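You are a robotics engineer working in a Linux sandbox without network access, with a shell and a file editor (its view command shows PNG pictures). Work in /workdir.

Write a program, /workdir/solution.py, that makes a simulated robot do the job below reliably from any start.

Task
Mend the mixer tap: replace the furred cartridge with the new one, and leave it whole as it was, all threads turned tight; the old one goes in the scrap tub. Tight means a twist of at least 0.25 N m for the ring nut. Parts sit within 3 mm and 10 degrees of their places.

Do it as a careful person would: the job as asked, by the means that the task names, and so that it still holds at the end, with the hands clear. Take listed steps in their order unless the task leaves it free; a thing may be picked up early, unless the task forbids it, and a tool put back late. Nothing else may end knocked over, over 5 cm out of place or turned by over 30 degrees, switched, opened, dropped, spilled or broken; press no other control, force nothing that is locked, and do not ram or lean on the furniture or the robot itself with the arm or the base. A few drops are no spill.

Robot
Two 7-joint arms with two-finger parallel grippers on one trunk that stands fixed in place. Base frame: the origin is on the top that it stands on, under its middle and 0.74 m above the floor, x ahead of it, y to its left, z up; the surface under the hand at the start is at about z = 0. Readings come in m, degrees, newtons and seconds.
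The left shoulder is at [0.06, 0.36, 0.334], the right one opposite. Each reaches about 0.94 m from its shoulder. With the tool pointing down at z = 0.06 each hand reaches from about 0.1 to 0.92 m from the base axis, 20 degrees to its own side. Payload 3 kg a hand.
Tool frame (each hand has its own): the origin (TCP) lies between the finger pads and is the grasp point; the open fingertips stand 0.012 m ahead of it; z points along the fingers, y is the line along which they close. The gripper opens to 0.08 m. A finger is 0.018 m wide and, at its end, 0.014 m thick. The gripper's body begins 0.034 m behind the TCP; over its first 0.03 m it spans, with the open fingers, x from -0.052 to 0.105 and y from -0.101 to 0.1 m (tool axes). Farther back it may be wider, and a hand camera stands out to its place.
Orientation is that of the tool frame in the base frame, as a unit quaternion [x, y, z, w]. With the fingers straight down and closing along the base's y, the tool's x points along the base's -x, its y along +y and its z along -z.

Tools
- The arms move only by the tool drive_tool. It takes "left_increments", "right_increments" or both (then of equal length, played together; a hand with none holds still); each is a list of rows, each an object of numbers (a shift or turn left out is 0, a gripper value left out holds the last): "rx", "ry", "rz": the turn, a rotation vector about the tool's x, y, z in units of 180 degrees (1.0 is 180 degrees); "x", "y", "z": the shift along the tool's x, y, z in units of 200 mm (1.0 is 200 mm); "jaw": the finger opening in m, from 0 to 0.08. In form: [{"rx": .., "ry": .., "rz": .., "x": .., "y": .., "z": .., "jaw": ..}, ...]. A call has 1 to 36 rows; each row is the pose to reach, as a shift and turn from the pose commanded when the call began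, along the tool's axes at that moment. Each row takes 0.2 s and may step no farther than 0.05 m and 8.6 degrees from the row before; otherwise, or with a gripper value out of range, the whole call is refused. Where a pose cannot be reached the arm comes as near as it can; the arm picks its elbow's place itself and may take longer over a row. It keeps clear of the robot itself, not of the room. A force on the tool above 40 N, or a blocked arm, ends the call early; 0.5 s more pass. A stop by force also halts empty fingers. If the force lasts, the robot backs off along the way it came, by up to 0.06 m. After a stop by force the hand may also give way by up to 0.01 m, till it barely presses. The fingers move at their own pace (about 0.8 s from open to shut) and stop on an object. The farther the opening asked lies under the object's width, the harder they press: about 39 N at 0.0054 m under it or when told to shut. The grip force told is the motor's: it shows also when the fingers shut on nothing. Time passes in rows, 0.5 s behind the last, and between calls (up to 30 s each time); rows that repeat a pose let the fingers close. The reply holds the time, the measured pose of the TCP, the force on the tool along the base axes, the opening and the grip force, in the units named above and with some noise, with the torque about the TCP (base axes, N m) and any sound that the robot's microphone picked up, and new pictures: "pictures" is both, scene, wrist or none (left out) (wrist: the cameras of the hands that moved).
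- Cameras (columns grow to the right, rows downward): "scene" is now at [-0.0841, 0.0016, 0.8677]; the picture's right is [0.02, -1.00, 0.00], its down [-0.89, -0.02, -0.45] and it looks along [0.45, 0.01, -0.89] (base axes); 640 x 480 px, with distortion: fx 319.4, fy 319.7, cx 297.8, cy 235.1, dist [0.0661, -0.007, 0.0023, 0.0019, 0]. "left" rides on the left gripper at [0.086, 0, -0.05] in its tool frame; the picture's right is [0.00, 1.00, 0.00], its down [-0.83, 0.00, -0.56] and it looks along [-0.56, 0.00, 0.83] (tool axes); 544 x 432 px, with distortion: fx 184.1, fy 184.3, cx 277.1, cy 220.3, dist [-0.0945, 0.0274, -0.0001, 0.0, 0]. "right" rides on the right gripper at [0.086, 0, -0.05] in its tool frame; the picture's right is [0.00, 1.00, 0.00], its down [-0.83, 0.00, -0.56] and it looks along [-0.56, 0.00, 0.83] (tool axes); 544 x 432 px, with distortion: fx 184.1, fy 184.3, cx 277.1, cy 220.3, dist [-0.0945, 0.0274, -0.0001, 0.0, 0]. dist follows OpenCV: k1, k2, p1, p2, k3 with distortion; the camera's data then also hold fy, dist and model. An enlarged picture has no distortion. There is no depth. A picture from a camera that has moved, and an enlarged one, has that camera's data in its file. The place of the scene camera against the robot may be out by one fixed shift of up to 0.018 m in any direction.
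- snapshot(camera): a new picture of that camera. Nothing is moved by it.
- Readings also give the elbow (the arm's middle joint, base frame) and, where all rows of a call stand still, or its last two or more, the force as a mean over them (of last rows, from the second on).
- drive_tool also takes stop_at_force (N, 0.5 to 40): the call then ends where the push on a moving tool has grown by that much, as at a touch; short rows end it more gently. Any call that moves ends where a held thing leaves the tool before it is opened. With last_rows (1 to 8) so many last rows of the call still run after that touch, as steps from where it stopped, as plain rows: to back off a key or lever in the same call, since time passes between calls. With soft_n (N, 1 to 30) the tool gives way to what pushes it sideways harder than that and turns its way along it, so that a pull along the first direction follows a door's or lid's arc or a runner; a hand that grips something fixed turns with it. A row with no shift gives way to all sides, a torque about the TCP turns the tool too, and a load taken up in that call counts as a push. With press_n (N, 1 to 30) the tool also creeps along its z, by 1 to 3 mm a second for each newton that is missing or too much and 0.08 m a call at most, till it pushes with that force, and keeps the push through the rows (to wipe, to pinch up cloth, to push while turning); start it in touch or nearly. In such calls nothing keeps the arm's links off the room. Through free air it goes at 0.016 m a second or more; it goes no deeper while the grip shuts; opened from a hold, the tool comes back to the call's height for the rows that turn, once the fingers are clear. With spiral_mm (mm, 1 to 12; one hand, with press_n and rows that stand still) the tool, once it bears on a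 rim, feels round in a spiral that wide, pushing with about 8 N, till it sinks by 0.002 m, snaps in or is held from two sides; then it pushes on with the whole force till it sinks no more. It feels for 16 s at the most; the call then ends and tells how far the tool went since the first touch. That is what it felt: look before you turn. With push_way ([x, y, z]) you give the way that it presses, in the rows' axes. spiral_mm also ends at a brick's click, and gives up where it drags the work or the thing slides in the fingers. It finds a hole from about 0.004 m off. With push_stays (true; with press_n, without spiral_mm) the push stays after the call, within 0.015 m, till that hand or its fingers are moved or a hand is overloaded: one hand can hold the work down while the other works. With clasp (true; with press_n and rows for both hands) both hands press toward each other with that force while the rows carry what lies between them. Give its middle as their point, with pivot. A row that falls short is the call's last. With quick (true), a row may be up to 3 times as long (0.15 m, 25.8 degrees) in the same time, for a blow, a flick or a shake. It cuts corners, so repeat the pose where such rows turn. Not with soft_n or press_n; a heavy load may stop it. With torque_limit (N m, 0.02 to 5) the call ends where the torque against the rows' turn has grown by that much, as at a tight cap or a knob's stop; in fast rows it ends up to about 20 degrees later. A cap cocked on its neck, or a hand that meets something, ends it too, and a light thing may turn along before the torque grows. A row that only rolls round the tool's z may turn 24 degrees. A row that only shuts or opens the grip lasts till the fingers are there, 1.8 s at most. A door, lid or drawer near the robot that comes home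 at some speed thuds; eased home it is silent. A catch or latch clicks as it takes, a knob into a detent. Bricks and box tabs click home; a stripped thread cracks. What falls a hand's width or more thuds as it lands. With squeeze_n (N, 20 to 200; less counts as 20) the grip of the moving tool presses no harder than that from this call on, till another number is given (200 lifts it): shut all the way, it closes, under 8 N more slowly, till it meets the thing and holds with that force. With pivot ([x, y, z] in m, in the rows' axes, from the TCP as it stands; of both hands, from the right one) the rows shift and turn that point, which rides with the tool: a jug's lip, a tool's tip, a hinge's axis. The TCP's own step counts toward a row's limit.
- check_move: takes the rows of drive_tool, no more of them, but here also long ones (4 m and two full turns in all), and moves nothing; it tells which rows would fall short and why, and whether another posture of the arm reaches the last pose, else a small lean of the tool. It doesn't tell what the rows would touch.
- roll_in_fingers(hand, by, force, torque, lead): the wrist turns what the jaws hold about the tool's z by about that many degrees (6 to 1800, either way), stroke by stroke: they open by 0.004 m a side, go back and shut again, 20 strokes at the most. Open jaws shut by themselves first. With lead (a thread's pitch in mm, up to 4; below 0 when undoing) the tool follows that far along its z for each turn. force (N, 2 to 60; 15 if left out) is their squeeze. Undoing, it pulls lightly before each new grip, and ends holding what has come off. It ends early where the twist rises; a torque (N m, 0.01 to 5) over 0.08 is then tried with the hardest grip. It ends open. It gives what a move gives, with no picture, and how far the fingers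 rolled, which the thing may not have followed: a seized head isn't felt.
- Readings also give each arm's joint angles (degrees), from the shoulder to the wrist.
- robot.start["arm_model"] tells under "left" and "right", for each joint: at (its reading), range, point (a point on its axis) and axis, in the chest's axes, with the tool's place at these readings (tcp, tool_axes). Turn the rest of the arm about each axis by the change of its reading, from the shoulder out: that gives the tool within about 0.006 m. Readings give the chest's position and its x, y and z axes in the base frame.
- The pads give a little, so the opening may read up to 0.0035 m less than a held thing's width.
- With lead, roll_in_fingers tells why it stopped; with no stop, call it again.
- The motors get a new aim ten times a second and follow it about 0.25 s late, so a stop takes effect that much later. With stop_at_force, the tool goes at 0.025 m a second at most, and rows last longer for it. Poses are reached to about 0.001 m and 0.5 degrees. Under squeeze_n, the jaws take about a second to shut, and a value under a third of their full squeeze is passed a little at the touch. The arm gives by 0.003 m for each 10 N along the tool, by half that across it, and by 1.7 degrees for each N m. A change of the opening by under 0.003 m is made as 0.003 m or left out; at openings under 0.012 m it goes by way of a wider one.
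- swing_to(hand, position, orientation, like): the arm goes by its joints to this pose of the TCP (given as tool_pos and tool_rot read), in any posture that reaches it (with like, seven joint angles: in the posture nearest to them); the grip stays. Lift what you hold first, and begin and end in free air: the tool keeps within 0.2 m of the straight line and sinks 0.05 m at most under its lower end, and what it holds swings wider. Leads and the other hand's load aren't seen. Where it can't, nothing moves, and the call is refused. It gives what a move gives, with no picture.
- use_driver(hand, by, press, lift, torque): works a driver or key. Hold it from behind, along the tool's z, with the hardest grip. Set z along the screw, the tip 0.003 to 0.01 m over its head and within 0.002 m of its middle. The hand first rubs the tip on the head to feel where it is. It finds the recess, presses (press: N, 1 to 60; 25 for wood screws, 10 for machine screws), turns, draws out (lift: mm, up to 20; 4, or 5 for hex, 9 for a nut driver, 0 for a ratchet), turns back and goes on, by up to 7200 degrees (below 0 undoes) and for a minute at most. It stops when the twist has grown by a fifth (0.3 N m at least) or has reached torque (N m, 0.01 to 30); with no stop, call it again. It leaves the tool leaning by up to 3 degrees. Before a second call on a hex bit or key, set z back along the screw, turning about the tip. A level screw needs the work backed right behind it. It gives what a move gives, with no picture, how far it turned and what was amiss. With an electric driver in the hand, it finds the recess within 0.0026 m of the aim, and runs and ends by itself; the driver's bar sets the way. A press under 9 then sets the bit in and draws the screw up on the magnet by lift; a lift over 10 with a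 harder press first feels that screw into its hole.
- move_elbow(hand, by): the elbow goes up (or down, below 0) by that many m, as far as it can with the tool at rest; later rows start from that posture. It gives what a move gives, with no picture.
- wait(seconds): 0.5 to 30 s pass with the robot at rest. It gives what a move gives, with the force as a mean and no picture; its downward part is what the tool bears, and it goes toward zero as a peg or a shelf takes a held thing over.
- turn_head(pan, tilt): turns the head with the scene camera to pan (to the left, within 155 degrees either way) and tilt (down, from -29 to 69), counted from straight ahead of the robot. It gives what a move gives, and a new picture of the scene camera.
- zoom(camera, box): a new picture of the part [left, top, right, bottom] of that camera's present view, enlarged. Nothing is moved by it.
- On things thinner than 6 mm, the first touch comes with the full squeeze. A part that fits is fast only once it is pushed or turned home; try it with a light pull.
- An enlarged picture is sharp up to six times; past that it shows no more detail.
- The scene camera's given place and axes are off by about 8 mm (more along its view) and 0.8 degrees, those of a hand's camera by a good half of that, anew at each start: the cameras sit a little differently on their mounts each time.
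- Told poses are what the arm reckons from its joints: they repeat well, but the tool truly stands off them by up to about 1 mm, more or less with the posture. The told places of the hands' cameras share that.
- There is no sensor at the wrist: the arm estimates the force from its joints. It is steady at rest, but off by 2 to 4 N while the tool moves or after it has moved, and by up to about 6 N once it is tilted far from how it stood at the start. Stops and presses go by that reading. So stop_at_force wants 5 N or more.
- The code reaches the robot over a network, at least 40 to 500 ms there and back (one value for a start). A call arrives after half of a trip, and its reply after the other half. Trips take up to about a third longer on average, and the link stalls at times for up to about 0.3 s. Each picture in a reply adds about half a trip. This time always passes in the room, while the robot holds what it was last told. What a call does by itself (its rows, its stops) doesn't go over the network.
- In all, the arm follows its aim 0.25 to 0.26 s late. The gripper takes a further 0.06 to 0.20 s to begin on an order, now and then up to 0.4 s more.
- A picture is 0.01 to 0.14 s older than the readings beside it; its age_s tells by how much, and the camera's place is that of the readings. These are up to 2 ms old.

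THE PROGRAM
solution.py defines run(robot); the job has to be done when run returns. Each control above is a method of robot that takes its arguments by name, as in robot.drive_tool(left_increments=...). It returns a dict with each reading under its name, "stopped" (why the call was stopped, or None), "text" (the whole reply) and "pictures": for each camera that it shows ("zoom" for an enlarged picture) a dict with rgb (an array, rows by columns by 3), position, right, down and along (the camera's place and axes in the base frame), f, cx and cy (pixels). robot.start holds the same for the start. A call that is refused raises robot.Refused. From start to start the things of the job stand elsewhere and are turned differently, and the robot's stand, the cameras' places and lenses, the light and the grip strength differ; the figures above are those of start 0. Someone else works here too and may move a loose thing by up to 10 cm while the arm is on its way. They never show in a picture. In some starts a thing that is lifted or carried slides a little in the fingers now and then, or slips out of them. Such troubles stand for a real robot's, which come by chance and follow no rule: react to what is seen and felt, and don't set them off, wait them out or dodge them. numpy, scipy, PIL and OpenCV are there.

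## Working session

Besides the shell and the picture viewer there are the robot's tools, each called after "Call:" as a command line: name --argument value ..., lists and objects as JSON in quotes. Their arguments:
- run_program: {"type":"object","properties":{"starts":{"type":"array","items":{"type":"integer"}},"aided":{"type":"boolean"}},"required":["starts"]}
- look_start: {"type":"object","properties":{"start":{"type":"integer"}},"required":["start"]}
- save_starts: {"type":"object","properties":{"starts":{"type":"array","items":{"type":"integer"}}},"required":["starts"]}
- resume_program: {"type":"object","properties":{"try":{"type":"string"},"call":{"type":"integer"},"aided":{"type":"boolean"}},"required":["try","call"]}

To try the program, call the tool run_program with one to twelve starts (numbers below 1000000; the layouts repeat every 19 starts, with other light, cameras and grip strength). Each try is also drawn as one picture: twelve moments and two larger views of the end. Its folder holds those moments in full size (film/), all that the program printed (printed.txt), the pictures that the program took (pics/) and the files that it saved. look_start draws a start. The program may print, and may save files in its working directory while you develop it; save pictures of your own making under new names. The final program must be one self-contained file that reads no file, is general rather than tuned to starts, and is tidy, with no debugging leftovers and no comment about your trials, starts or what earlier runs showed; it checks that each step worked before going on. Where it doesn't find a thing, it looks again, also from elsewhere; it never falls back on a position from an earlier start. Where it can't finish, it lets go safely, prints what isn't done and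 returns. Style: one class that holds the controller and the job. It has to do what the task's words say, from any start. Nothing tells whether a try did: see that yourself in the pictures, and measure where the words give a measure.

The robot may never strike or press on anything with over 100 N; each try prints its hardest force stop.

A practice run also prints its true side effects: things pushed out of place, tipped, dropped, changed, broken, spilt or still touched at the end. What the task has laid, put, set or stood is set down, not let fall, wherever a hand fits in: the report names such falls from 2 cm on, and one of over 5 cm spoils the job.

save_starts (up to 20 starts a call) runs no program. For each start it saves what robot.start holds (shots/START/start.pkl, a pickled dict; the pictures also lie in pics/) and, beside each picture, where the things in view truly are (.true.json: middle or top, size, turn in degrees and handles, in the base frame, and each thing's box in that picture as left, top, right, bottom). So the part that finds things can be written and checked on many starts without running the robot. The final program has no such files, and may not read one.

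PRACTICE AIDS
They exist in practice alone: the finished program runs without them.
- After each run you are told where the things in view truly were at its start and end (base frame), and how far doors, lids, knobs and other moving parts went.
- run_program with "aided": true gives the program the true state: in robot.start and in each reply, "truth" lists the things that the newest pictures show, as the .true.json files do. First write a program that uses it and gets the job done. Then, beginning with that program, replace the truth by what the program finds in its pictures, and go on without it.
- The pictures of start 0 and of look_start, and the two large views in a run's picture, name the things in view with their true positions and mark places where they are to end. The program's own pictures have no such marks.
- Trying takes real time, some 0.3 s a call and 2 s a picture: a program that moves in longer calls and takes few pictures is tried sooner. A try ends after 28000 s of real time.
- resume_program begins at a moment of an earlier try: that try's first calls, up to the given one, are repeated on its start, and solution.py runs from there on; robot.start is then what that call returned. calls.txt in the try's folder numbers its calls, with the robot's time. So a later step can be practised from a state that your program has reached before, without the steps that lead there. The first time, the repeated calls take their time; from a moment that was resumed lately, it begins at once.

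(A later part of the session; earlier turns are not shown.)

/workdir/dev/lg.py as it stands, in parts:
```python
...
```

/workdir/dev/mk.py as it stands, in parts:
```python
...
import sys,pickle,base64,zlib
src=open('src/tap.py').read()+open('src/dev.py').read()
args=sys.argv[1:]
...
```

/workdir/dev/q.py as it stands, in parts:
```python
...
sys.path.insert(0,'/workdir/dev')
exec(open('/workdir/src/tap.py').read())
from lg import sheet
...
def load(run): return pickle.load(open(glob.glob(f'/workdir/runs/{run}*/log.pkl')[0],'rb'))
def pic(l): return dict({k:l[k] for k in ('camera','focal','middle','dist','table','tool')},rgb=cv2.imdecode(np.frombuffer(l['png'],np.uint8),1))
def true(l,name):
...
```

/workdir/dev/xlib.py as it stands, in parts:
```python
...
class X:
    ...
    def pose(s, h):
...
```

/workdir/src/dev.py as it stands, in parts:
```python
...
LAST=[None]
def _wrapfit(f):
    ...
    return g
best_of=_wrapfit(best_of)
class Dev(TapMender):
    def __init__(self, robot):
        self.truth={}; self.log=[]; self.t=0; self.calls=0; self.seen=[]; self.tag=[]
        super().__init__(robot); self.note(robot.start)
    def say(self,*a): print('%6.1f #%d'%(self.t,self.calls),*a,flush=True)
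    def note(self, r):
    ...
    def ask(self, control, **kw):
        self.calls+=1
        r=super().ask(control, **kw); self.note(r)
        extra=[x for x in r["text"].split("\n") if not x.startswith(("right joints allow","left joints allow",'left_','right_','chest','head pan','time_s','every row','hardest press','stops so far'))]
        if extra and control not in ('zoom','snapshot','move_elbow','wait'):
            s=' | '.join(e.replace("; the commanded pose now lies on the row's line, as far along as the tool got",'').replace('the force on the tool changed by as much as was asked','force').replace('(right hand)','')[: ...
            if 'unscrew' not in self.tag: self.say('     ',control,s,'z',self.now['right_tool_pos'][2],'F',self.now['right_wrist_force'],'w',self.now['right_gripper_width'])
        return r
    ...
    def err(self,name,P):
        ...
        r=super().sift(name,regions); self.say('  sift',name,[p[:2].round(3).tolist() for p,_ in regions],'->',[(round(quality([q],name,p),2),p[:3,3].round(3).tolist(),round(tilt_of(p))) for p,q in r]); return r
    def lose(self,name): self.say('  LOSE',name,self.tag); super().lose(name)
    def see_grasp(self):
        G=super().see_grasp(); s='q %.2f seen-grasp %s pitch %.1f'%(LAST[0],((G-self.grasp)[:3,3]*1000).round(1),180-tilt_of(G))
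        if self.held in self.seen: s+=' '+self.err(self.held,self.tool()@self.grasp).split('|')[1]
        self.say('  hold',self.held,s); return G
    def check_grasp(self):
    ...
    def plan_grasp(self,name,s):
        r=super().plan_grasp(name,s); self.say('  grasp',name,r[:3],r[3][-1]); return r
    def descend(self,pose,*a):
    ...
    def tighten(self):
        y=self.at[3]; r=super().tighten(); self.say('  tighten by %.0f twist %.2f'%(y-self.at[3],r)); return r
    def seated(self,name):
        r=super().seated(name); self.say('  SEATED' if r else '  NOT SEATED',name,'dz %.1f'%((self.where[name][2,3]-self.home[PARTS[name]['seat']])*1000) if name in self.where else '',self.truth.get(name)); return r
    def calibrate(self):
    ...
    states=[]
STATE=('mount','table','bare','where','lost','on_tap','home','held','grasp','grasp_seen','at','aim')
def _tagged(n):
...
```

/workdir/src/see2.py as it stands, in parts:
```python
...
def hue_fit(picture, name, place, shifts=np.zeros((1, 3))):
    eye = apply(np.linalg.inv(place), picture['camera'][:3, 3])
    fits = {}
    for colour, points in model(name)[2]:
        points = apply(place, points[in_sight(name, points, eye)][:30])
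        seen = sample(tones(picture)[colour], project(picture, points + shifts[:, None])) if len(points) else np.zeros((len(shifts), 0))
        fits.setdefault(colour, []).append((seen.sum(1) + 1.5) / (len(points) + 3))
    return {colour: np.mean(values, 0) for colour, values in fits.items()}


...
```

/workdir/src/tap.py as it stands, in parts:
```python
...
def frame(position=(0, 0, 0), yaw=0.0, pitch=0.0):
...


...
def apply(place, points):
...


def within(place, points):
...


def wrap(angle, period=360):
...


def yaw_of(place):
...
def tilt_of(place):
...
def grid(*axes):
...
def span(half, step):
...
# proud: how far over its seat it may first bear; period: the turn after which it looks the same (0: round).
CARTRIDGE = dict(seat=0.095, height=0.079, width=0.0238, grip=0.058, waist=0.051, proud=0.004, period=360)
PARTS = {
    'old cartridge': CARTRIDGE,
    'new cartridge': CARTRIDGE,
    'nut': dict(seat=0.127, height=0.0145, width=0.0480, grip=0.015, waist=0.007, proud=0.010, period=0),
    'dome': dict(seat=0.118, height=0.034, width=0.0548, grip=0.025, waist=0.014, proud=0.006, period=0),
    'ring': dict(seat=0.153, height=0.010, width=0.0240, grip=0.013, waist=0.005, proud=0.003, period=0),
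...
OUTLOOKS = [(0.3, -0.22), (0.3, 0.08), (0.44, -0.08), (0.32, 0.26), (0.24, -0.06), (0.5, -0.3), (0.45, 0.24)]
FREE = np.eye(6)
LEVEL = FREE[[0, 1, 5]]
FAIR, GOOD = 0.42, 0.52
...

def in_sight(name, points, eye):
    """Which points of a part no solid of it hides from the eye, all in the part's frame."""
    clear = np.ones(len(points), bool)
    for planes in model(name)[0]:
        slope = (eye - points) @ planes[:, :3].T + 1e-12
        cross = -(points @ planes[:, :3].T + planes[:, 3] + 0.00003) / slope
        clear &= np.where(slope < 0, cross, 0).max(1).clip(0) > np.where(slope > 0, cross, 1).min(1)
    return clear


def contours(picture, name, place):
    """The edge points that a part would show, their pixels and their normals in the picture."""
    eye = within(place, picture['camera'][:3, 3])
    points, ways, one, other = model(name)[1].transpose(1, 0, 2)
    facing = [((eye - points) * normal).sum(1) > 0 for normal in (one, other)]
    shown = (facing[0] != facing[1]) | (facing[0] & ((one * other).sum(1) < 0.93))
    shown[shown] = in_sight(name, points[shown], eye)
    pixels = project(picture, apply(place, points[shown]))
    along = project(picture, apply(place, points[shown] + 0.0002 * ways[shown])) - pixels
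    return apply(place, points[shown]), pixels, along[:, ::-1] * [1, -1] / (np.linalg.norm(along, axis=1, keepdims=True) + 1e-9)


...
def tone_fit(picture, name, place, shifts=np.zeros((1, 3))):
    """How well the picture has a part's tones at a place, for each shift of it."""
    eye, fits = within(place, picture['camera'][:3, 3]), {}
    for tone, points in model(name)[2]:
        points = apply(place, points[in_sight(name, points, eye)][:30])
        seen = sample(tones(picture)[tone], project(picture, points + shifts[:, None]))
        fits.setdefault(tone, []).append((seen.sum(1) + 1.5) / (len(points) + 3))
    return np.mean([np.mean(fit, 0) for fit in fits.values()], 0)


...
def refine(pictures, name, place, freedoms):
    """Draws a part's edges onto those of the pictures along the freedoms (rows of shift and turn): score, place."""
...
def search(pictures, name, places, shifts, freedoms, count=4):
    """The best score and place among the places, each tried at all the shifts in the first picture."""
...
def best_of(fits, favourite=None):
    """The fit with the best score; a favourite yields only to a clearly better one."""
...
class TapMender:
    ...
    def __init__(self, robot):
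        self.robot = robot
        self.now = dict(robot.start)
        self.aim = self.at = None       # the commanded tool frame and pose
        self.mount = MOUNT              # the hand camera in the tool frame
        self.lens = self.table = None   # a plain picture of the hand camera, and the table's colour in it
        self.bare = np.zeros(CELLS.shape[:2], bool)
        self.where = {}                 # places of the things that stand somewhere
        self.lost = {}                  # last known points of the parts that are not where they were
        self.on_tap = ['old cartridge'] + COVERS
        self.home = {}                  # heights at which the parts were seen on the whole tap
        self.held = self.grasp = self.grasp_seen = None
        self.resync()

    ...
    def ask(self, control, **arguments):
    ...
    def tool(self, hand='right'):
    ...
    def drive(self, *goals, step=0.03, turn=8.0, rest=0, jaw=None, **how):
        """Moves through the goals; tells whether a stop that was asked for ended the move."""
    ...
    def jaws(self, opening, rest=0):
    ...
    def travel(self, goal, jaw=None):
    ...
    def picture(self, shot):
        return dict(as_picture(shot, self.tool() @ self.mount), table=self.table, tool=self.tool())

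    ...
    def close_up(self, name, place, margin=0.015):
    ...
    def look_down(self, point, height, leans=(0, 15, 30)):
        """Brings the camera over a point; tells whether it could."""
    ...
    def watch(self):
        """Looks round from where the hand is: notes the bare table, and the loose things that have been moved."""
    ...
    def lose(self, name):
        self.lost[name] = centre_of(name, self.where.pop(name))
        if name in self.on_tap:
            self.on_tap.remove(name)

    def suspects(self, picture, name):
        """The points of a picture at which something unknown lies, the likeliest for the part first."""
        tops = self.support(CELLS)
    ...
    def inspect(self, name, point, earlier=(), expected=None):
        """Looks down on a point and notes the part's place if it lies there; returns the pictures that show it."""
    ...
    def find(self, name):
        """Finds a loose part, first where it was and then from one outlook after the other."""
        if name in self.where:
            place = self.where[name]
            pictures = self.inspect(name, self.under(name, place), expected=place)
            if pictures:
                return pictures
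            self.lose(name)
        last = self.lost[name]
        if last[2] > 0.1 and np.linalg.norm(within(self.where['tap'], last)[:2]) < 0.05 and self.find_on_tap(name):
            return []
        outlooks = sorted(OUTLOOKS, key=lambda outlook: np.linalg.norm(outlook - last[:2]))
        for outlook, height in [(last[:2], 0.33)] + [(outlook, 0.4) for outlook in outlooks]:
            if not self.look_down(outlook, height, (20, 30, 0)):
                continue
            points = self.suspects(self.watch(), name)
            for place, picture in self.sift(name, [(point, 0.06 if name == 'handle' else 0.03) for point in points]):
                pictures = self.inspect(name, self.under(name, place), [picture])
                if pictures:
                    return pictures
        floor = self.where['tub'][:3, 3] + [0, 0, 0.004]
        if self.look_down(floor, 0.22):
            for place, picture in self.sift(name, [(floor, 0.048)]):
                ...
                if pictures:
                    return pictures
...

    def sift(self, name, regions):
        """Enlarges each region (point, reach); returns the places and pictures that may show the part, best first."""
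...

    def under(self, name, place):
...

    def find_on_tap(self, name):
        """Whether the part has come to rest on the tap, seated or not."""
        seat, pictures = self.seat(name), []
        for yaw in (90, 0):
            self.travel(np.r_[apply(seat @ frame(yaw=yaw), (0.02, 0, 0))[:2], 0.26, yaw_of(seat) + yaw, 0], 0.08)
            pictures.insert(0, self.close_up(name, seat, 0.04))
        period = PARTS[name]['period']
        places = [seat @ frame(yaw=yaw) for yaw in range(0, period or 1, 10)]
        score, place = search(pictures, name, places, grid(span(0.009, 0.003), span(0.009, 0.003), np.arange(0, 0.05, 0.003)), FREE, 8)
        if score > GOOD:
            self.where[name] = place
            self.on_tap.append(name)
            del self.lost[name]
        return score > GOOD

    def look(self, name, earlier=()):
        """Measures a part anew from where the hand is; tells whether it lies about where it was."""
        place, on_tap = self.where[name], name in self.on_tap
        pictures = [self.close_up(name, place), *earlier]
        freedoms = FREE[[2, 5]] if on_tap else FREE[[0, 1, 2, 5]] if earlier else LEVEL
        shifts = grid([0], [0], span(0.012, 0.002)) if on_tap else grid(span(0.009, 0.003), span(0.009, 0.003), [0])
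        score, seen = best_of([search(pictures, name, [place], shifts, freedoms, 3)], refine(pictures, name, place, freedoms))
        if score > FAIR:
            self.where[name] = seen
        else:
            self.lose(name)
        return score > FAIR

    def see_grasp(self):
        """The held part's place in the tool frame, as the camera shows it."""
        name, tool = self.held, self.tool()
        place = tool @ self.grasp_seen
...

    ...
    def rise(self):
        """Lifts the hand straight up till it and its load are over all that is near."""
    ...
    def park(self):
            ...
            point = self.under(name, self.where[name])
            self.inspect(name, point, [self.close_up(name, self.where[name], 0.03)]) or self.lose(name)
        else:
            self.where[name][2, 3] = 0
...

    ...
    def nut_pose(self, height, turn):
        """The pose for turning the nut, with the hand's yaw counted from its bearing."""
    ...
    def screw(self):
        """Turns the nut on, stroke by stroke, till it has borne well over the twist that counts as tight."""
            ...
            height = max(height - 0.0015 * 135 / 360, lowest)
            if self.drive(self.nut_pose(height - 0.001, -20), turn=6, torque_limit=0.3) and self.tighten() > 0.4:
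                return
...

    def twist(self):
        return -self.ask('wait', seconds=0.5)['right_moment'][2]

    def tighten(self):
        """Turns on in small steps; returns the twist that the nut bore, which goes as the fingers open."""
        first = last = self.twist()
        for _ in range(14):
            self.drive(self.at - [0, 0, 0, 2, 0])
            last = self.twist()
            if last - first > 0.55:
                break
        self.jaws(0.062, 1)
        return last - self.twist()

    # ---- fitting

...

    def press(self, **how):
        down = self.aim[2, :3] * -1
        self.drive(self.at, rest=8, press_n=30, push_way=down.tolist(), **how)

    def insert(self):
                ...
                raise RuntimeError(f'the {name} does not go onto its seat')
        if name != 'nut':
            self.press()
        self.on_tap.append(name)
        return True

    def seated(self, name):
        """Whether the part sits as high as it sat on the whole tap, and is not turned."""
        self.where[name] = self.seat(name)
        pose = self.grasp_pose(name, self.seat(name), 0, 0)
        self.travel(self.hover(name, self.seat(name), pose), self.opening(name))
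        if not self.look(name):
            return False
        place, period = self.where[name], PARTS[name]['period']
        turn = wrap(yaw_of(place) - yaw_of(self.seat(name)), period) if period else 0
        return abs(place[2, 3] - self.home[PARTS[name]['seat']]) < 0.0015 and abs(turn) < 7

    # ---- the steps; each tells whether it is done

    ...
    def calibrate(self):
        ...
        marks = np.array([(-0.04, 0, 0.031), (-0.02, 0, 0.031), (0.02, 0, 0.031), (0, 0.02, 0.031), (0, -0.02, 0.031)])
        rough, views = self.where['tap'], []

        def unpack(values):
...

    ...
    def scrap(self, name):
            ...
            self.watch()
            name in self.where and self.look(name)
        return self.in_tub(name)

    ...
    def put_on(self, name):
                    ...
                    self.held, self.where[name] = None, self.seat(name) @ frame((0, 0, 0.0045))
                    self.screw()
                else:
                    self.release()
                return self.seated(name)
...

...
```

View /tmp/m.png

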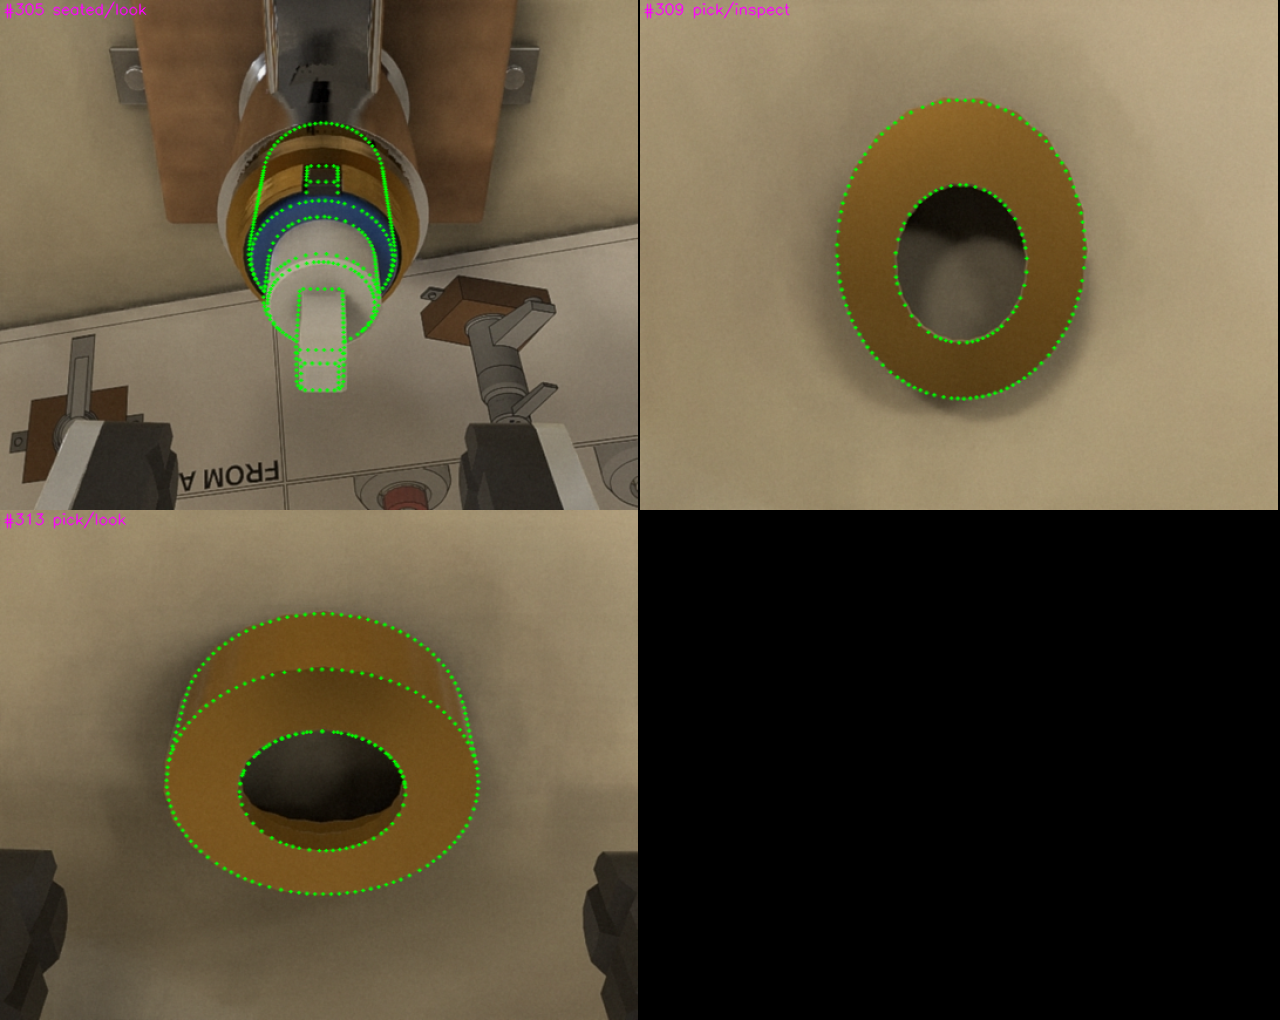

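```bash
cd /workdir; python - <<'EOF'
import re
s=open('src/tap.py').read()
def rep(a,b,n=1):
    global s
    assert s.count(a)==n,(a,s.count(a))
    s=s.replace(a,b)
# tightening
rep('''            if self.drive(self.nut_pose(height - 0.001, -20), turn=6, torque_limit=0.3) and self.tighten() > 0.4:''',
    '''            if self.drive(self.nut_pose(height - 0.001, -20), turn=6, torque_limit=0.3) and self.tighten() > 0.35:''')
a=s.index('    def twist(self):'); b=s.index('    # ---- fitting')
s=s[:a]+'''    def tighten(self):
        """Turns on in small steps; returns the twist that the nut bore twice at least, which goes as the fingers open."""
        twists = [-1.0]
        while len(twists) < 13 and sorted(twists)[-2:][0] < 0.8:
            self.drive(self.at - [0, 0, 0, 3, 0], rest=2)
            twists.append(self.now['right_moment'][2])
        self.jaws(0.062, 2)
        return sorted(twists)[-2] - self.now['right_moment'][2]

'''+s[b:]
# bore
rep('''def in_sight(name, points, eye):
    """Which points of a part no solid of it hides from the eye, all in the part's frame."""
    clear = np.ones(len(points), bool)
''','''def in_sight(picture, name, place, points):
    """Which points of a part, given in its frame, are neither behind a solid of it nor sunk in the tap."""
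    eye = within(place, picture['camera'][:3, 3])
    x, y, z = within(picture['tap'], apply(place, points)).T
    clear = (np.hypot(x, y) > 0.0215) | (z > 0.134)
''')
rep("in_sight(name, points[shown], eye)","in_sight(picture, name, place, points[shown])")
rep("    eye, fits = within(place, picture['camera'][:3, 3]), {}\n","    fits = {}\n")
rep("points[in_sight(name, points, eye)]","points[in_sight(picture, name, place, points)]")
rep("table=self.table, tool=self.tool())","table=self.table, tool=self.tool(), tap=self.where['tap'])")
# tidy
rep("        rough, views = self.where['tap'], []\n","        views = []\n")
rep('''    def press(self, **how):
        down = self.aim[2, :3] * -1
        self.drive(self.at, rest=8, press_n=30, push_way=down.tolist(), **how)
''','''    def press(self):
        """Pushes the held part straight down, firmly enough to send a push fit home."""
        self.drive(self.at, rest=8, press_n=30, push_way=(-self.aim[2, :3]).tolist())
''')
rep('''            self.inspect(name, point, [self.close_up(name, self.where[name], 0.03)]) or self.lose(name)
''','''            if not self.inspect(name, point, [self.close_up(name, self.where[name], 0.03)]):
                self.lose(name)
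''')
rep('''            name in self.where and self.look(name)
''','''            if name in self.where:
                self.look(name)
''')
a=s.index("        outlooks = sorted(OUTLOOKS, key=lambda outlook"); b=s.index("    def sift(self")
s=s[:a]+'''        for regions in self.hiding_places(name):
            for place, picture in self.sift(name, regions):
                pictures = self.inspect(name, self.under(name, place), [picture])
                if pictures:
                    return pictures
        raise RuntimeError(f'the {name} is nowhere to be seen')

    def hiding_places(self, name):
        """Goes from one outlook to the next, and last to the tub; yields the regions in view where the part may be."""
        last = self.lost[name][:2]
        outlooks = sorted(OUTLOOKS, key=lambda outlook: np.linalg.norm(outlook - last))
        for outlook, height in [(last, 0.33)] + [(outlook, 0.4) for outlook in outlooks]:
            if self.look_down(outlook, height, (20, 30, 0)):
                yield [(point, 0.06 if name == 'handle' else 0.03) for point in self.suspects(self.watch(), name)]
        floor = self.where['tub'][:3, 3] + [0, 0, 0.004]
        if self.look_down(floor, 0.22):
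            yield [(floor, 0.048)]

'''+s[b:]
open('src/tap.py','w').write(s)

d=open('src/dev.py').read()
d=d.replace("for k in ('camera','focal','middle','dist','table','tool')}","for k in ('camera','focal','middle','dist','table','tool','tap')}")
d=d.replace("""        y=self.at[3]; r=super().tighten(); self.say('  tighten by %.0f twist %.2f'%(y-self.at[3],r)); return r""",
"""        y=self.at[3]; g=self.now['right_grasp_force']; self.ms=[]; r=super().tighten(); self.say('  tighten by %.0f twist %.2f'%(y-self.at[3],r),self.ms,'grip',g); return r""")
d=d.replace("r=super().ask(control, **kw); self.note(r)","r=super().ask(control, **kw); self.note(r); self.ms.append(self.now['right_moment'][2])")
d=d.replace("self.seen=[]; self.tag=[]","self.seen=[]; self.tag=[]; self.ms=[]")
d=d.replace("best_of=_wrapfit(best_of)","best_of=_wrapfit(best_of); refine=_wrapfit(refine)")
open('src/dev.py','w').write(d)
q=open('dev/q.py').read()
q=q.replace("'table','tool')},rgb=","'table','tool')},tap=l['where']['tap'],rgb=")
open('dev/q.py','w').write(q)
EOF
python - <<'EOF'
exec(open('/workdir/dev/q.py').read().split("if __name__")[0])
for run in ('028_start9','028_start10'):
    for l in load(run):
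        for n in ('old cartridge','new cartridge'):
            if (l['tag'].endswith('look') and n in l['on_tap'] and len(l['on_tap'])==1) or (l['held']==n and l['tag'].endswith('see_grasp')):
                P=l['where'][n] if n in l['where'] else l['tool']@l['grasp']; p=pic(l)
                s,Q=refine([p],n,P,FREE[[2,5]] if n in l['where'] else FREE); print(run,l['call'],l['tag'],n,round(s,2),Q[:3,3],round(yaw_of(Q),1))
EOF
cd /workdir; python dev/mk.py 028_start10 10
```

```text
028_start9 215 park/look old cartridge 0.0 [0.3548 0.0999 0.095 ] -0.4
028_start9 219 pick/look old cartridge 0.66 [0.3548 0.0999 0.0956] -0.8
028_start9 227 pick/see_grasp old cartridge 0.59 [0.355  0.0999 0.0953] -0.3
028_start9 234 set_down/see_grasp old cartridge 0.67 [ 0.3701 -0.2511  0.0498] 20.2
028_start9 259 pick/see_grasp new cartridge 0.61 [0.2661 0.0358 0.0002] -105.9
028_start9 268 park/set_down/see_grasp new cartridge 0.73 [0.3554 0.2654 0.0452] 29.7
028_start9 285 pick/see_grasp new cartridge 0.75 [0.3563 0.2661 0.0001] 30.0
028_start9 292 insert/see_grasp new cartridge 0.75 [0.3561 0.1004 0.1462] -0.3
028_start9 305 seated/look new cartridge 0.6 [0.3548 0.0999 0.096 ] -7.8
028_start9 313 pick/look new cartridge 0.0 [0.3548 0.0999 0.0959] -3.2
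028_start10 224 park/look old cartridge 0.0 [0.3545 0.1    0.095 ] 0.2
028_start10 228 pick/look old cartridge 0.63 [0.3545 0.1    0.0955] -1.2
028_start10 232 pick/see_grasp old cartridge 0.59 [0.3549 0.1003 0.095 ] 0.4
028_start10 241 set_down/see_grasp old cartridge 0.67 [0.1528 0.1097 0.0488] 136.6
028_start10 265 pick/see_grasp new cartridge 0.68 [ 0.2626 -0.1441 -0.0002] -88.0
028_start10 274 insert/see_grasp new cartridge 0.69 [0.354  0.1003 0.1459] -1.1
028_start10 286 seated/look new cartridge 0.61 [0.3545 0.1    0.0953] -6.8
028_start10 294 pick/look new cartridge 0.0 [0.3545 0.1    0.0952] -0.7
resume at call 286 ('put_on', 'nut')
```

Call:
resume_program --try "028_start10" --call 286 --aided true

```text
start 10: the program ran to its end; ended at 1058 s after 509 calls; force stops 0; side effects: none; picture: runs/030_start10/film.png
truly, at the start (base frame, m): new cartridge middle [0.262, -0.143, 0.04], turned -176.0 degrees; dome cover middle [0.355, 0.1, 0.135], turned -90.0 degrees; mixer handle middle [0.318, 0.1, 0.174], turned -90.0 degrees; scrap tub top [0.168, 0.101, 0.004], turned 51.0 degrees; leaflet middle [0.562, 0.225, 0.133], turned -80.0 degrees
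truly, at the end (base frame, m): new cartridge middle [0.354, 0.1, 0.134], turned -90.0 degrees; hot stop ring middle [0.356, 0.1, 0.158], turned -108.0 degrees; stem adapter middle [0.25, -0.02, 0.008], turned -30.0 degrees; ring nut middle [0.355, 0.1, 0.134], turned -139.0 degrees; dome cover middle [0.355, 0.1, 0.135], turned -90.0 degrees; mixer handle middle [0.423, -0.065, 0.018], turned -90.0 degrees; furred cartridge middle [0.155, 0.109, 0.044], turned 46.0 degrees; scrap tub top [0.168, 0.101, 0.004], turned 51.0 degrees; leaflet middle [0.562, 0.225, 0.133], turned -80.0 degrees; scrap tub middle [0.168, 0.101, 0.02], turned 51.0 degrees
3]}
1022.2 #764   grasp ring (np.int64(0), np.int64(0), 0.048) [ 0.3545  0.1     0.2075  0.1647 -0.    ]
1025.0 #767   look ring q 0.61 at [0.3545 0.1    0.1542] yaw 0.2 tilt 0.0 | err [-1.5  0.   1.2] yaw 20 tilt 0
1033.2 #774   hold ring q 0.63 seen-grasp [-0.9  0.3  0.1] pitch 0.7  err [-1.5  0.1 -0. ] yaw 22 tilt 0
1038.8 #781   hold ring q 0.81 seen-grasp [-0.5  0.3  0. ] pitch 0.4  err [-1.  -0.1  0.1] yaw 21 tilt 0
1046.9 #786   descend True over 0.2 side [0.2 0.3] [0.3543 0.1001 0.1659 0.5736 0.2309]
1049.3 #787   pressed to -1.4 [-4.9, -7.3, 30.8]
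1055.5 #793   look ring q 0.51 at [0.3545 0.1    0.154 ] yaw 0.2 tilt 0.0 | err [-1.5  0.   1. ] yaw 18 tilt 0
1055.5 #793   NOT SEATED ring dz 2.2 {'name': 'hot stop ring', 'centre': [0.356, 0.1, 0.158], 'size': [0.025, 0.024, 0.01], 'yaw': -108.0, 'tilt': 0, 'foot_top_z': [0.153, 0.163]}
Could not fit the ring: it did not come right. Not done: fit the ring, fit the adapter, fit the handle, draw the hand clear.
real 513 s cpu 15 s
............................................................................................................................................................................................................................................................................................................................................................................................................................................................................................................................................................................................................................................................................................................................................................................................................................................................................................................................................................................................................................................................................................................................................................................................................................................................................................................................................................................................................................................................................................................................................................
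```

```bash
cd /workdir; cut -c1-220 runs/030_start10/printed.txt | head -70; python dev/q.py 028_start10 105 105 ring; cp /tmp/m.png /tmp/a.png
```

```text
 408.2 #287 STEP put_on nut
 413.3 #291   inspect nut [ 0.4156 -0.1548  0.    ] q 0.98 at [ 0.4158 -0.1547  0.    ] yaw 0.5 tilt 0.0 | err [-0.2  0.3  0.3] yaw 37 tilt 0
 413.3 #292   grasp nut (np.int64(75), np.int64(0), 0.07200000000000001) [ 0.4158 -0.1547  0.055  75.4584 -0.    ]
 417.9 #295   look nut q 0.94 at [ 0.4158 -0.1548  0.0002] yaw 0.5 tilt 0.0 | err [-0.2  0.2  0.5] yaw 37 tilt 0
 426.3 #302   hold nut q 0.89 seen-grasp [ 0.5  0.1 -0.2] pitch 0.5  err [-0.3  0.2  0.5] yaw 37 tilt 0
 434.4 #309   hold nut q 0.89 seen-grasp [ 0.4  0.1 -0. ] pitch 0.7  err [-0.3 -0.2  0.8] yaw 38 tilt 0
 444.4 #314       drive_tool stopped in row 25 : force z 0.1469 F [0.4, 2.0, 0.8] w 0.048
 444.4 #314   descend True over 4.8 side [ 0.2 -0.1] [ 0.3545  0.0999  0.1421 74.591   0.2943]
 506.2 #336       drive_tool stopped in row 8 : the torque grew by the amount asked; the commanded pose is now the measured one z 0.1434 F [1.3, 2.6, -1.1] w 0.0484
 522.5 #349   tighten by 36 twist -0.01 [0.13, -0.07, -0.1, -0.11, -0.1, -0.17, -0.15, -0.12, -0.05, -0.02, -0.02, -0.03, -0.01] grip 34.8
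 569.1 #365       drive_tool stopped in row 12 : the torque grew by the amount asked; the commanded pose is now the measured one z 0.1417 F [0.2, -0.3, -0.4] w 0.0484
 581.6 #375   tighten by 27 twist 0.72 [0.45, 0.18, 0.25, 0.21, 0.27, 0.41, 0.38, 0.82, 0.92, 0.1] grip 34.4
 586.0 #379   look nut q 0.72 at [0.3545 0.1    0.1266] yaw 0.2 tilt 0.0 | err [-0.5  0.  -0.1] yaw 49 tilt 0
 586.0 #379   SEATED nut dz -0.1 {'name': 'ring nut', 'centre': [0.355, 0.1, 0.134], 'size': [0.049, 0.049, 0.014], 'yaw': -139.0, 'tilt': 0, 'foot_top_z': [0.127, 0.141]}
 586.0 #379 STEP put_on dome
 590.6 #383   inspect dome [0.3101 0.3105 0.    ] q 0.70 at [0.3098 0.3102 0.    ] yaw 0.2 tilt 0.2 | err [-1.2  0.2 -0. ] yaw 0 tilt 0
 590.6 #384   grasp dome (np.int64(0), np.int64(0), 0.07880000000000001) [ 0.3099  0.3102  0.074   0.1647 -0.    ]
 593.9 #387   look dome q 0.69 at [0.3098 0.3105 0.0001] yaw 0.2 tilt 0.2 | err [-1.1  0.5  0.1] yaw 0 tilt 0
 600.7 #392   hold dome q 0.77 seen-grasp [-0.1  0.1 -0.1] pitch 0.2  err [-1.1  0.1  0.1] yaw 0 tilt 0
 608.2 #399   hold dome q 0.74 seen-grasp [-0.   0.2 -0.1] pitch 0.2  err [-1.   0.2 -0.2] yaw 0 tilt 0
 619.9 #404       drive_tool stopped in row 32 : force z 0.1445 F [0.3, 1.1, 1.0] w 0.055
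 619.9 #404   descend True over 1.6 side [0.1 0.3] [ 0.3547  0.1001  0.1429  0.4581 -0.1083]
 622.4 #405       drive_tool heard: snap z 0.1395 F [-6.2, -10.1, 29.9] w 0.055
 622.4 #405   pressed to -3.4 [-6.2, -10.1, 29.9]
 628.1 #411   look dome q 0.64 at [0.3545 0.1    0.118 ] yaw 0.2 tilt 0.0 | err [-0.5  0.  -0. ] yaw 0 tilt 0
 628.1 #411   SEATED dome dz 0.1 {'name': 'dome cover', 'centre': [0.355, 0.1, 0.135], 'size': [0.056, 0.056, 0.034], 'yaw': -90.0, 'tilt': 0, 'foot_top_z': [0.118, 0.152]}
 628.1 #411 STEP put_on ring
 632.7 #415   inspect ring [0.234  0.2649 0.    ] q 0.94 at [0.2337 0.265  0.    ] yaw 0.2 tilt 0.0 | err [-0.3  0.  -0. ] yaw 1 tilt 0
 632.7 #416   grasp ring (np.int64(15), np.int64(0), 0.048) [ 0.2337  0.265   0.053  15.1647 -0.    ]
 636.5 #419   look ring q 0.91 at [ 0.2338  0.2649 -0.0003] yaw 0.2 tilt 0.0 | err [-0.2 -0.1 -0.3] yaw 1 tilt 0
 647.8 #429   hold ring q 0.81 seen-grasp [ 0.4  0.1 -0.9] pitch 0.2  err [-0.3  0.2 -0.3] yaw 2 tilt 0
 655.6 #436   hold ring q 0.80 seen-grasp [ 0.1  0.1 -0.7] pitch 0.4  err [-0.5 -0.2 -0.7] yaw 2 tilt 0
 662.6 #440   descend True over -1.0 side [-0.2  0.8] [ 0.3544  0.1     0.1662 15.2876  0.3408]
 665.0 #441   pressed to -1.3 [-5.0, -6.9, 29.0]
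 671.2 #447   LOSE ring ['seated', 'look']
 671.2 #447   look ring NOT SEEN q 0.36
 671.2 #447   NOT SEATED ring  {'name': 'hot stop ring', 'centre': [0.355, 0.101, 0.158], 'size': [0.025, 0.024, 0.01], 'yaw': -92.0, 'tilt': 0, 'foot_top_z': [0.153, 0.163]}
 680.6 #456   grasp ring (np.int64(0), np.int64(0), 0.048) [ 0.3549  0.1016  0.2057  0.1647 -0.    ]
 683.9 #459   look ring q 0.68 at [0.355  0.1017 0.1531] yaw 0.2 tilt 0.6 | err [-0.   0.6  0.1] yaw 2 tilt 0
 694.0 #468   hold ring q 0.60 seen-grasp [ 0.2  0.2 -0.2] pitch 0.5  err [-0.5  0.6  0. ] yaw 3 tilt 0
 699.6 #475   hold ring q 0.82 seen-grasp [ 0.4  0.2 -0.3] pitch 0.4  err [-0.6 -0.3  0.1] yaw 3 tilt 0
 704.4 #477   descend True over 0.1 side [ 0.4 -0.2] [0.3541 0.1001 0.1664 0.3445 0.2302]
 706.9 #478   pressed to -2.1 [-2.1, -3.9, 28.3]
 713.2 #484   look ring q 0.61 at [0.3545 0.1    0.1541] yaw 0.2 tilt 0.0 | err [-1.5  0.   1.1] yaw 3 tilt 0
 713.2 #484   NOT SEATED ring dz 2.3 {'name': 'hot stop ring', 'centre': [0.356, 0.1, 0.158], 'size': [0.025, 0.024, 0.01], 'yaw': -93.0, 'tilt': 0, 'foot_top_z': [0.153, 0.163]}
 713.2 #485   grasp ring (np.int64(0), np.int64(0), 0.048) [ 0.3545  0.1     0.2071  0.1647 -0.    ]
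 715.8 #488   look ring q 0.57 at [0.3545 0.1    0.1542] yaw 0.2 tilt 0.0 | err [-1.5  0.   1.2] yaw 3 tilt 0
 727.1 #498   hold ring q 0.62 seen-grasp [-0.5  0.2 -0.2] pitch 0.9  err [-1.5  0.2 -0. ] yaw 4 tilt 0
 732.8 #505   hold ring q 0.80 seen-grasp [-0.3  0.2 -0.3] pitch 0.7  err [-1.2 -0.3 -0.2] yaw 4 tilt 1
 738.6 #508   descend True over 0.2 side [0.2 0.1] [0.3541 0.1001 0.1661 0.4589 0.5734]
 741.1 #509   pressed to -1.8 [-3.3, -4.8, 29.9]
 747.2 #515   look ring q 0.51 at [0.3545 0.1    0.1539] yaw 0.2 tilt 0.0 | err [-1.5  0.   0.9] yaw 5 tilt 0
 747.2 #515   NOT SEATED ring dz 2.0 {'name': 'hot stop ring', 'centre': [0.356, 0.1, 0.158], 'size': [0.025, 0.024, 0.01], 'yaw': -95.0, 'tilt': 0, 'foot_top_z': [0.153, 0.163]}
 747.2 #516   grasp ring (np.int64(0), np.int64(0), 0.048) [ 0.3545  0.1     0.2069  0.1647 -0.    ]
 749.9 #519   look ring q 0.55 at [0.3545 0.1    0.1541] yaw 0.2 tilt 0.0 | err [-1.5  0.   1.1] yaw 5 tilt 0
 760.2 #528   hold ring q 0.64 seen-grasp [-0.6  0.2 -0. ] pitch 0.9  err [-1.5  0.2  0. ] yaw 6 tilt 0
 765.8 #535   hold ring q 0.82 seen-grasp [-0.2  0.2 -0.2] pitch 0.6  err [-1.7  0.5  0.5] yaw 6 tilt 1
 772.7 #539   descend True over 0.0 side [0.1 0.4] [0.3545 0.1    0.1662 0.3438 0.5729]
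 775.1 #540   pressed to -1.7 [-2.2, -4.7, 28.7]
 781.3 #546   look ring q 0.50 at [0.3545 0.1    0.1541] yaw 0.2 tilt 0.0 | err [-1.5 -1.   1.1] yaw 7 tilt 0
 781.3 #546   NOT SEATED ring dz 2.3 {'name': 'hot stop ring', 'centre': [0.356, 0.101, 0.158], 'size': [0.025, 0.024, 0.01], 'yaw': -97.0, 'tilt': 0, 'foot_top_z': [0.153, 0.163]}
 781.3 #547   grasp ring (np.int64(0), np.int64(0), 0.048) [ 0.3545  0.1     0.2071  0.1647 -0.    ]
 784.0 #550   look ring q 0.49 at [0.3545 0.1    0.1545] yaw 0.2 tilt 0.0 | err [-1.5 -1.   1.5] yaw 7 tilt 0
 792.1 #557   hold ring q 0.65 seen-grasp [-0.6  0.2  0.2] pitch 1.0  err [-0.5  0.1  0. ] yaw 10 tilt 0
 797.8 #564   hold ring q 0.83 seen-grasp [ 0.   0.2 -0.2] pitch 0.5  err [-0.8 -0.   0.2] yaw 10 tilt 1
 805.7 #569   descend True over 0.1 side [-0.   0.7] [0.3544 0.1    0.1658 0.4584 0.5729]
 808.2 #570   pressed to -0.9 [-3.6, -5.0, 29.9]
 814.4 #576   LOSE ring ['seated', 'look']
 814.4 #576   look ring NOT SEEN q 0.35
 814.4 #576   NOT SEATED ring  {'name': 'hot stop ring', 'centre': [0.356, 0.101, 0.158], 'size': [0.025, 0.024, 0.01], 'yaw': -100.0, 'tilt': 0, 'foot_top_z': [0.153, 0.163]}
1 pictures
```

```bash
cd /workdir; python - <<'EOF'
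s=open('src/tap.py').read()
def rep(a,b,n=1):
    global s
    assert s.count(a)==n,(a,s.count(a))
    s=s.replace(a,b)
def between(a,b,new):
    global s
    i=s.index(a); j=s.index(b,i); s=s[:i]+new+s[j:]
between('    def tighten(self):','    # ---- fitting','''    def tighten(self):
        """Turns on in small steps; returns the twist that the nut bore, which goes as the fingers open."""
        twists = []
        while len(twists) < 16 and max(twists, default=0) < 0.65:
            self.drive(self.at - [0, 0, 0, 2, 0], rest=2)
            twists.append(self.now['right_moment'][2])
        self.jaws(0.062, 2)
        return np.mean(sorted(twists)[-2:]) - self.now['right_moment'][2]

''')
rep("        self.home = {}                  # heights at which the parts were seen on the whole tap\n","")
rep('''        if name in self.on_tap:
            self.home.setdefault(PARTS[name]['seat'], place[2, 3])
            if abs(place[2, 3] - PARTS[name]['seat']) < 0.002:
                place = self.seat(name)
''','''        if name in self.on_tap and np.linalg.norm(within(self.seat(name), place[:3, 3])) < 0.002:
            place = self.seat(name)
''')
between('    def find_on_tap(self','    def see_grasp','''    def find_on_tap(self, name):
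        """Looks at the tap from two sides and notes the part's place if it rests there, seated or not."""
        seat, pictures = self.seat(name), []
        height = max(PARTS[name]['seat'] + PARTS[name]['height'], 0.174) + 0.05
        for yaw in sorted((0, 90), key=lambda yaw: abs(yaw - self.at[3])):
            self.travel(np.r_[seat[:2, 3], height, yaw_of(seat) + yaw, 0], 0.08)
            pictures.append(self.close_up(name, seat, 0.025))
        fit = refine(pictures, name, seat, FREE[[0, 1, 2, 5]])
        places = [seat @ frame(yaw=yaw) for yaw in range(0, PARTS[name]['period'] or 1, 10)]
        shifts = grid(span(0.009, 0.003), span(0.009, 0.003), np.arange(0, 0.05, 0.003))
        score, place = best_of([search(pictures, name, places, shifts, FREE, 8)], fit)
        if score > FAIR:
            self.where[name] = place
            self.on_tap.append(name)
            del self.lost[name]
        return score > FAIR

    def look(self, name, earlier=()):
        """Measures a part anew from where the hand is; tells whether it lies about where it was."""
        place = self.where[name]
        pictures = [self.close_up(name, place), *earlier]
        freedoms = FREE[[0, 1, 2, 5]] if earlier else LEVEL
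        shifts = grid(span(0.009, 0.003), span(0.009, 0.003), [0])
        score, seen = best_of([search(pictures, name, [place], shifts, freedoms, 3)], refine(pictures, name, place, freedoms))
        if score > FAIR:
            self.where[name] = seen
        else:
            self.lose(name)
        return score > FAIR

''')
between('    def seated(self','    # ---- the steps','''    def seated(self, name):
        """Whether the part that was just put on the tap sits there as it should."""
        self.lose(name)
        if not self.find_on_tap(name):
            return False
        error, period = np.linalg.inv(self.seat(name)) @ self.where[name], PARTS[name]['period']
        turn = wrap(yaw_of(error), period) if period else 0
        return abs(error[2, 3]) < 0.0013 and np.hypot(*error[:2, 3]) < 0.0025 and max(abs(turn), tilt_of(error)) < 9

''')
rep('''        if name != 'nut':
            self.press()
''','''        if name != 'nut' and (name != 'ring' or self.tool()[2, 3] > pose[2] + 0.001):
            self.press()
''')
rep('''                    self.screw()
                else:''','''                    self.screw()
                    self.rise()
                else:''')
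rep("CARTRIDGE = dict(seat=0.095,","CARTRIDGE = dict(seat=0.0953,")
rep("'nut': dict(seat=0.127,","'nut': dict(seat=0.1268,")
open('src/tap.py','w').write(s)
d=open('src/dev.py').read()
d=d.replace("""'dz %.1f'%((self.where[name][2,3]-self.home[PARTS[name]['seat']])*1000) if name in self.where else '',self.truth.get(name))""","""((self.where[name]-self.seat(name))[:3,3]*1000).round(1) if name in self.where else '')""")
d=d.replace("'on_tap','home',","'on_tap',")
d=d.replace("def lose(self,name): self.say('  LOSE',name,self.tag); super().lose(name)","""def lose(self,name):
        if 'seated' not in self.tag: self.say('  LOSE',name,self.tag)
        super().lose(name)
    def find_on_tap(self,name):
        r=super().find_on_tap(name); self.say('  on tap?',name,self.err(name,self.where[name]) if r else 'NOT SEEN q %.2f %s'%(LAST[0],self.truth.get(name))); return r""")
d=d.replace("self.say('  grasp',name,r[:3],r[3][-1])","self.say('  grasp',name,np.array(r[:3]),r[3][-1])")
open('src/dev.py','w').write(d)
EOF
python dev/mk.py 030_start10; python dev/mk.py 030_start10 2
```

```text
0 287 ('put_on', 'nut')
1 379 ('put_on', 'dome')
2 411 ('put_on', 'ring')
resume at call 411 ('put_on', 'ring')
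```

```bash
cd /workdir; head -3 runs/030_start10/calls.txt; wc -l runs/030_start10/calls.txt; grep -n " 628\.[0-9] s" runs/030_start10/calls.txt
```

```text
1 3.4 s drive_tool
2 6.2 s drive_tool
3 6.4 s snapshot
795 runs/030_start10/calls.txt
410:410 628.1 s drive_tool
411:411 628.2 s zoom
412:412 628.5 s check_move
```

Call:
resume_program --try "030_start10" --call 411 --aided true

```text
start 10: the program ran to its end; ended at 767 s after 113 calls; force stops 0; side effects: none; picture: runs/031_start10/film.png
truly, at the start (base frame, m): new cartridge middle [0.262, -0.143, 0.04], turned -176.0 degrees; dome cover middle [0.355, 0.1, 0.135], turned -90.0 degrees; mixer handle middle [0.318, 0.1, 0.174], turned -90.0 degrees; scrap tub top [0.168, 0.101, 0.004], turned 51.0 degrees; leaflet middle [0.562, 0.225, 0.133], turned -80.0 degrees
truly, at the end (base frame, m): dome cover middle [0.355, 0.1, 0.135], turned -90.0 degrees; mixer handle middle [0.318, 0.1, 0.174], turned -91.0 degrees; furred cartridge middle [0.155, 0.109, 0.044], turned 46.0 degrees; scrap tub top [0.168, 0.101, 0.004], turned 51.0 degrees; leaflet middle [0.562, 0.225, 0.133], turned -80.0 degrees; scrap tub middle [0.168, 0.101, 0.02], turned 51.0 degrees
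4604 -0.0646  0.    ] yaw 0.8 tilt 0.0 | err [ 0.9 -0.1  0. ] yaw 1 tilt 0
 716.9 #487   grasp handle [0.     0.     0.0698] [ 0.4604 -0.0646  0.075   0.8198 -0.    ]
 724.9 #491   look handle q 0.81 at [ 0.4604 -0.0644 -0.0003] yaw 0.9 tilt 0.0 | err [ 0.9  0.  -0.3] yaw 1 tilt 0
 736.4 #500   hold handle q 0.77 seen-grasp [ 0.7  0.3 -0.5] pitch 0.5  err [ 0.9 -0.3 -0.3] yaw 1 tilt 0
 744.0 #507   hold handle q 0.69 seen-grasp [ 0.5  0.3 -0.4] pitch 0.6  err [ 0.7 -0.5 -0.4] yaw 1 tilt 0
 752.3 #512   descend True over 0.9 side [0.4 0.1] [0.3545 0.1002 0.176  0.2045 0.3474]
 754.7 #513       drive_tool heard: snap z 0.1757 F [-7.1, -8.2, 29.9] w 0.046
 754.7 #513   pressed to -0.3 [-7.1, -8.2, 29.9]
 765.1 #523   on tap? handle q 0.73 at [0.3545 0.1002 0.1559] yaw -0.4 tilt 0.0 | err [ 0.   0.4 -0.1] yaw 1 tilt 0
 765.1 #523   SEATED handle [-0.   0.1 -0.1]
 765.1 #523 STEP withdraw
The tap is whole again with the new cartridge in it, and the old one is in the tub.
real 96 s cpu 5 s
.........................................................................................................................................................................................................................................................................................................................................................................................................................................................................................................................................................................................................................................................................................................................................................................................................................................................................................................................................................................................................................................................................................................................................................................................................................................................................................................................................................................................................................................................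...................................................................................................
```

```bash
cd /workdir; cut -c1-220 runs/031_start10/printed.txt | head -70
```

```text
 628.2 #412 STEP put_on ring
 632.8 #416   inspect ring [0.234  0.2649 0.    ] q 0.95 at [0.2339 0.2647 0.    ] yaw 0.2 tilt 0.0 | err [-0.1 -0.3 -0. ] yaw 1 tilt 0
 632.8 #417   grasp ring [15.     0.     0.048] [ 0.2339  0.2647  0.053  15.1647 -0.    ]
 636.5 #420   look ring q 0.91 at [ 0.2338  0.2649 -0.0001] yaw 0.2 tilt 0.0 | err [-0.2 -0.1 -0.1] yaw 1 tilt 0
 644.7 #427   hold ring q 0.81 seen-grasp [ 0.2  0.1 -0.4] pitch 0.2  err [-0.1 -0.5 -0.1] yaw 1 tilt 0
 652.5 #434   hold ring q 0.81 seen-grasp [ 0.   0.1 -0.3] pitch 0.2  err [-1.1 -0.1  0.2] yaw 1 tilt 0
 658.5 #437   descend True over -0.2 side [0.5 0.6] [ 0.3549  0.1001  0.1655 15.5147  0.0981]
 669.1 #447   on tap? ring q 0.76 at [0.3553 0.101  0.1524] yaw 0.2 tilt 0.0 | err [-0.7  0.  -0.6] yaw 1 tilt 0
 669.1 #447   SEATED ring [ 0.8  1.  -0.6]
 669.1 #447 STEP put_on adapter
 674.2 #451   inspect adapter [ 0.2491 -0.0199  0.    ] q 0.72 at [ 0.2496 -0.0204  0.    ] yaw 60.0 tilt 0.3 | err [-0.4 -0.3 -0. ] yaw -0 tilt 0
 674.2 #452   grasp adapter [0.     0.     0.0386] [ 0.2497 -0.0203  0.056  59.9949 -0.    ]
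 679.0 #455   look adapter q 0.74 at [ 0.2495 -0.0204  0.0003] yaw 60.2 tilt 0.3 | err [-0.4 -0.4  0.3] yaw 0 tilt 0
 687.1 #462   hold adapter q 0.65 seen-grasp [-0.2  0.1  0.7] pitch 1.1  err [-0.5 -0.3  0.3] yaw 0 tilt 0
 694.2 #469   hold adapter q 0.71 seen-grasp [-0.1  0.2  0.6] pitch 0.3  err [-0.6  0.1  0.8] yaw -0 tilt 0
 698.0 #471       drive_tool stopped in row 8 : force z 0.185 F [0.6, 3.0, -1.7] w 0.0148
 698.0 #471   descend True over 6.1 side [0.3 0.5] [0.3541 0.1    0.1789 0.4794 0.0422]
 700.4 #472   pressed to 0.3 [-5.0, -8.9, 29.8]
 711.7 #482   on tap? adapter q 0.70 at [0.3546 0.1002 0.1632] yaw 0.2 tilt 0.0 | err [-0.4  0.2  0.2] yaw -1 tilt 0
 711.7 #482   SEATED adapter [0.1 0.2 0.2]
 711.7 #482 STEP put_on handle
 716.9 #486   inspect handle [ 0.46   -0.0643  0.    ] q 0.85 at [ 0.4604 -0.0646  0.    ] yaw 0.8 tilt 0.0 | err [ 0.9 -0.1  0. ] yaw 1 tilt 0
 716.9 #487   grasp handle [0.     0.     0.0698] [ 0.4604 -0.0646  0.075   0.8198 -0.    ]
 724.9 #491   look handle q 0.81 at [ 0.4604 -0.0644 -0.0003] yaw 0.9 tilt 0.0 | err [ 0.9  0.  -0.3] yaw 1 tilt 0
 736.4 #500   hold handle q 0.77 seen-grasp [ 0.7  0.3 -0.5] pitch 0.5  err [ 0.9 -0.3 -0.3] yaw 1 tilt 0
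 744.0 #507   hold handle q 0.69 seen-grasp [ 0.5  0.3 -0.4] pitch 0.6  err [ 0.7 -0.5 -0.4] yaw 1 tilt 0
 752.3 #512   descend True over 0.9 side [0.4 0.1] [0.3545 0.1002 0.176  0.2045 0.3474]
 754.7 #513       drive_tool heard: snap z 0.1757 F [-7.1, -8.2, 29.9] w 0.046
 754.7 #513   pressed to -0.3 [-7.1, -8.2, 29.9]
 765.1 #523   on tap? handle q 0.73 at [0.3545 0.1002 0.1559] yaw -0.4 tilt 0.0 | err [ 0.   0.4 -0.1] yaw 1 tilt 0
 765.1 #523   SEATED handle [-0.   0.1 -0.1]
 765.1 #523 STEP withdraw
The tap is whole again with the new cartridge in it, and the old one is in the tub.
real 96 s cpu 5 s
............................................................................................................................................................................................................................
```

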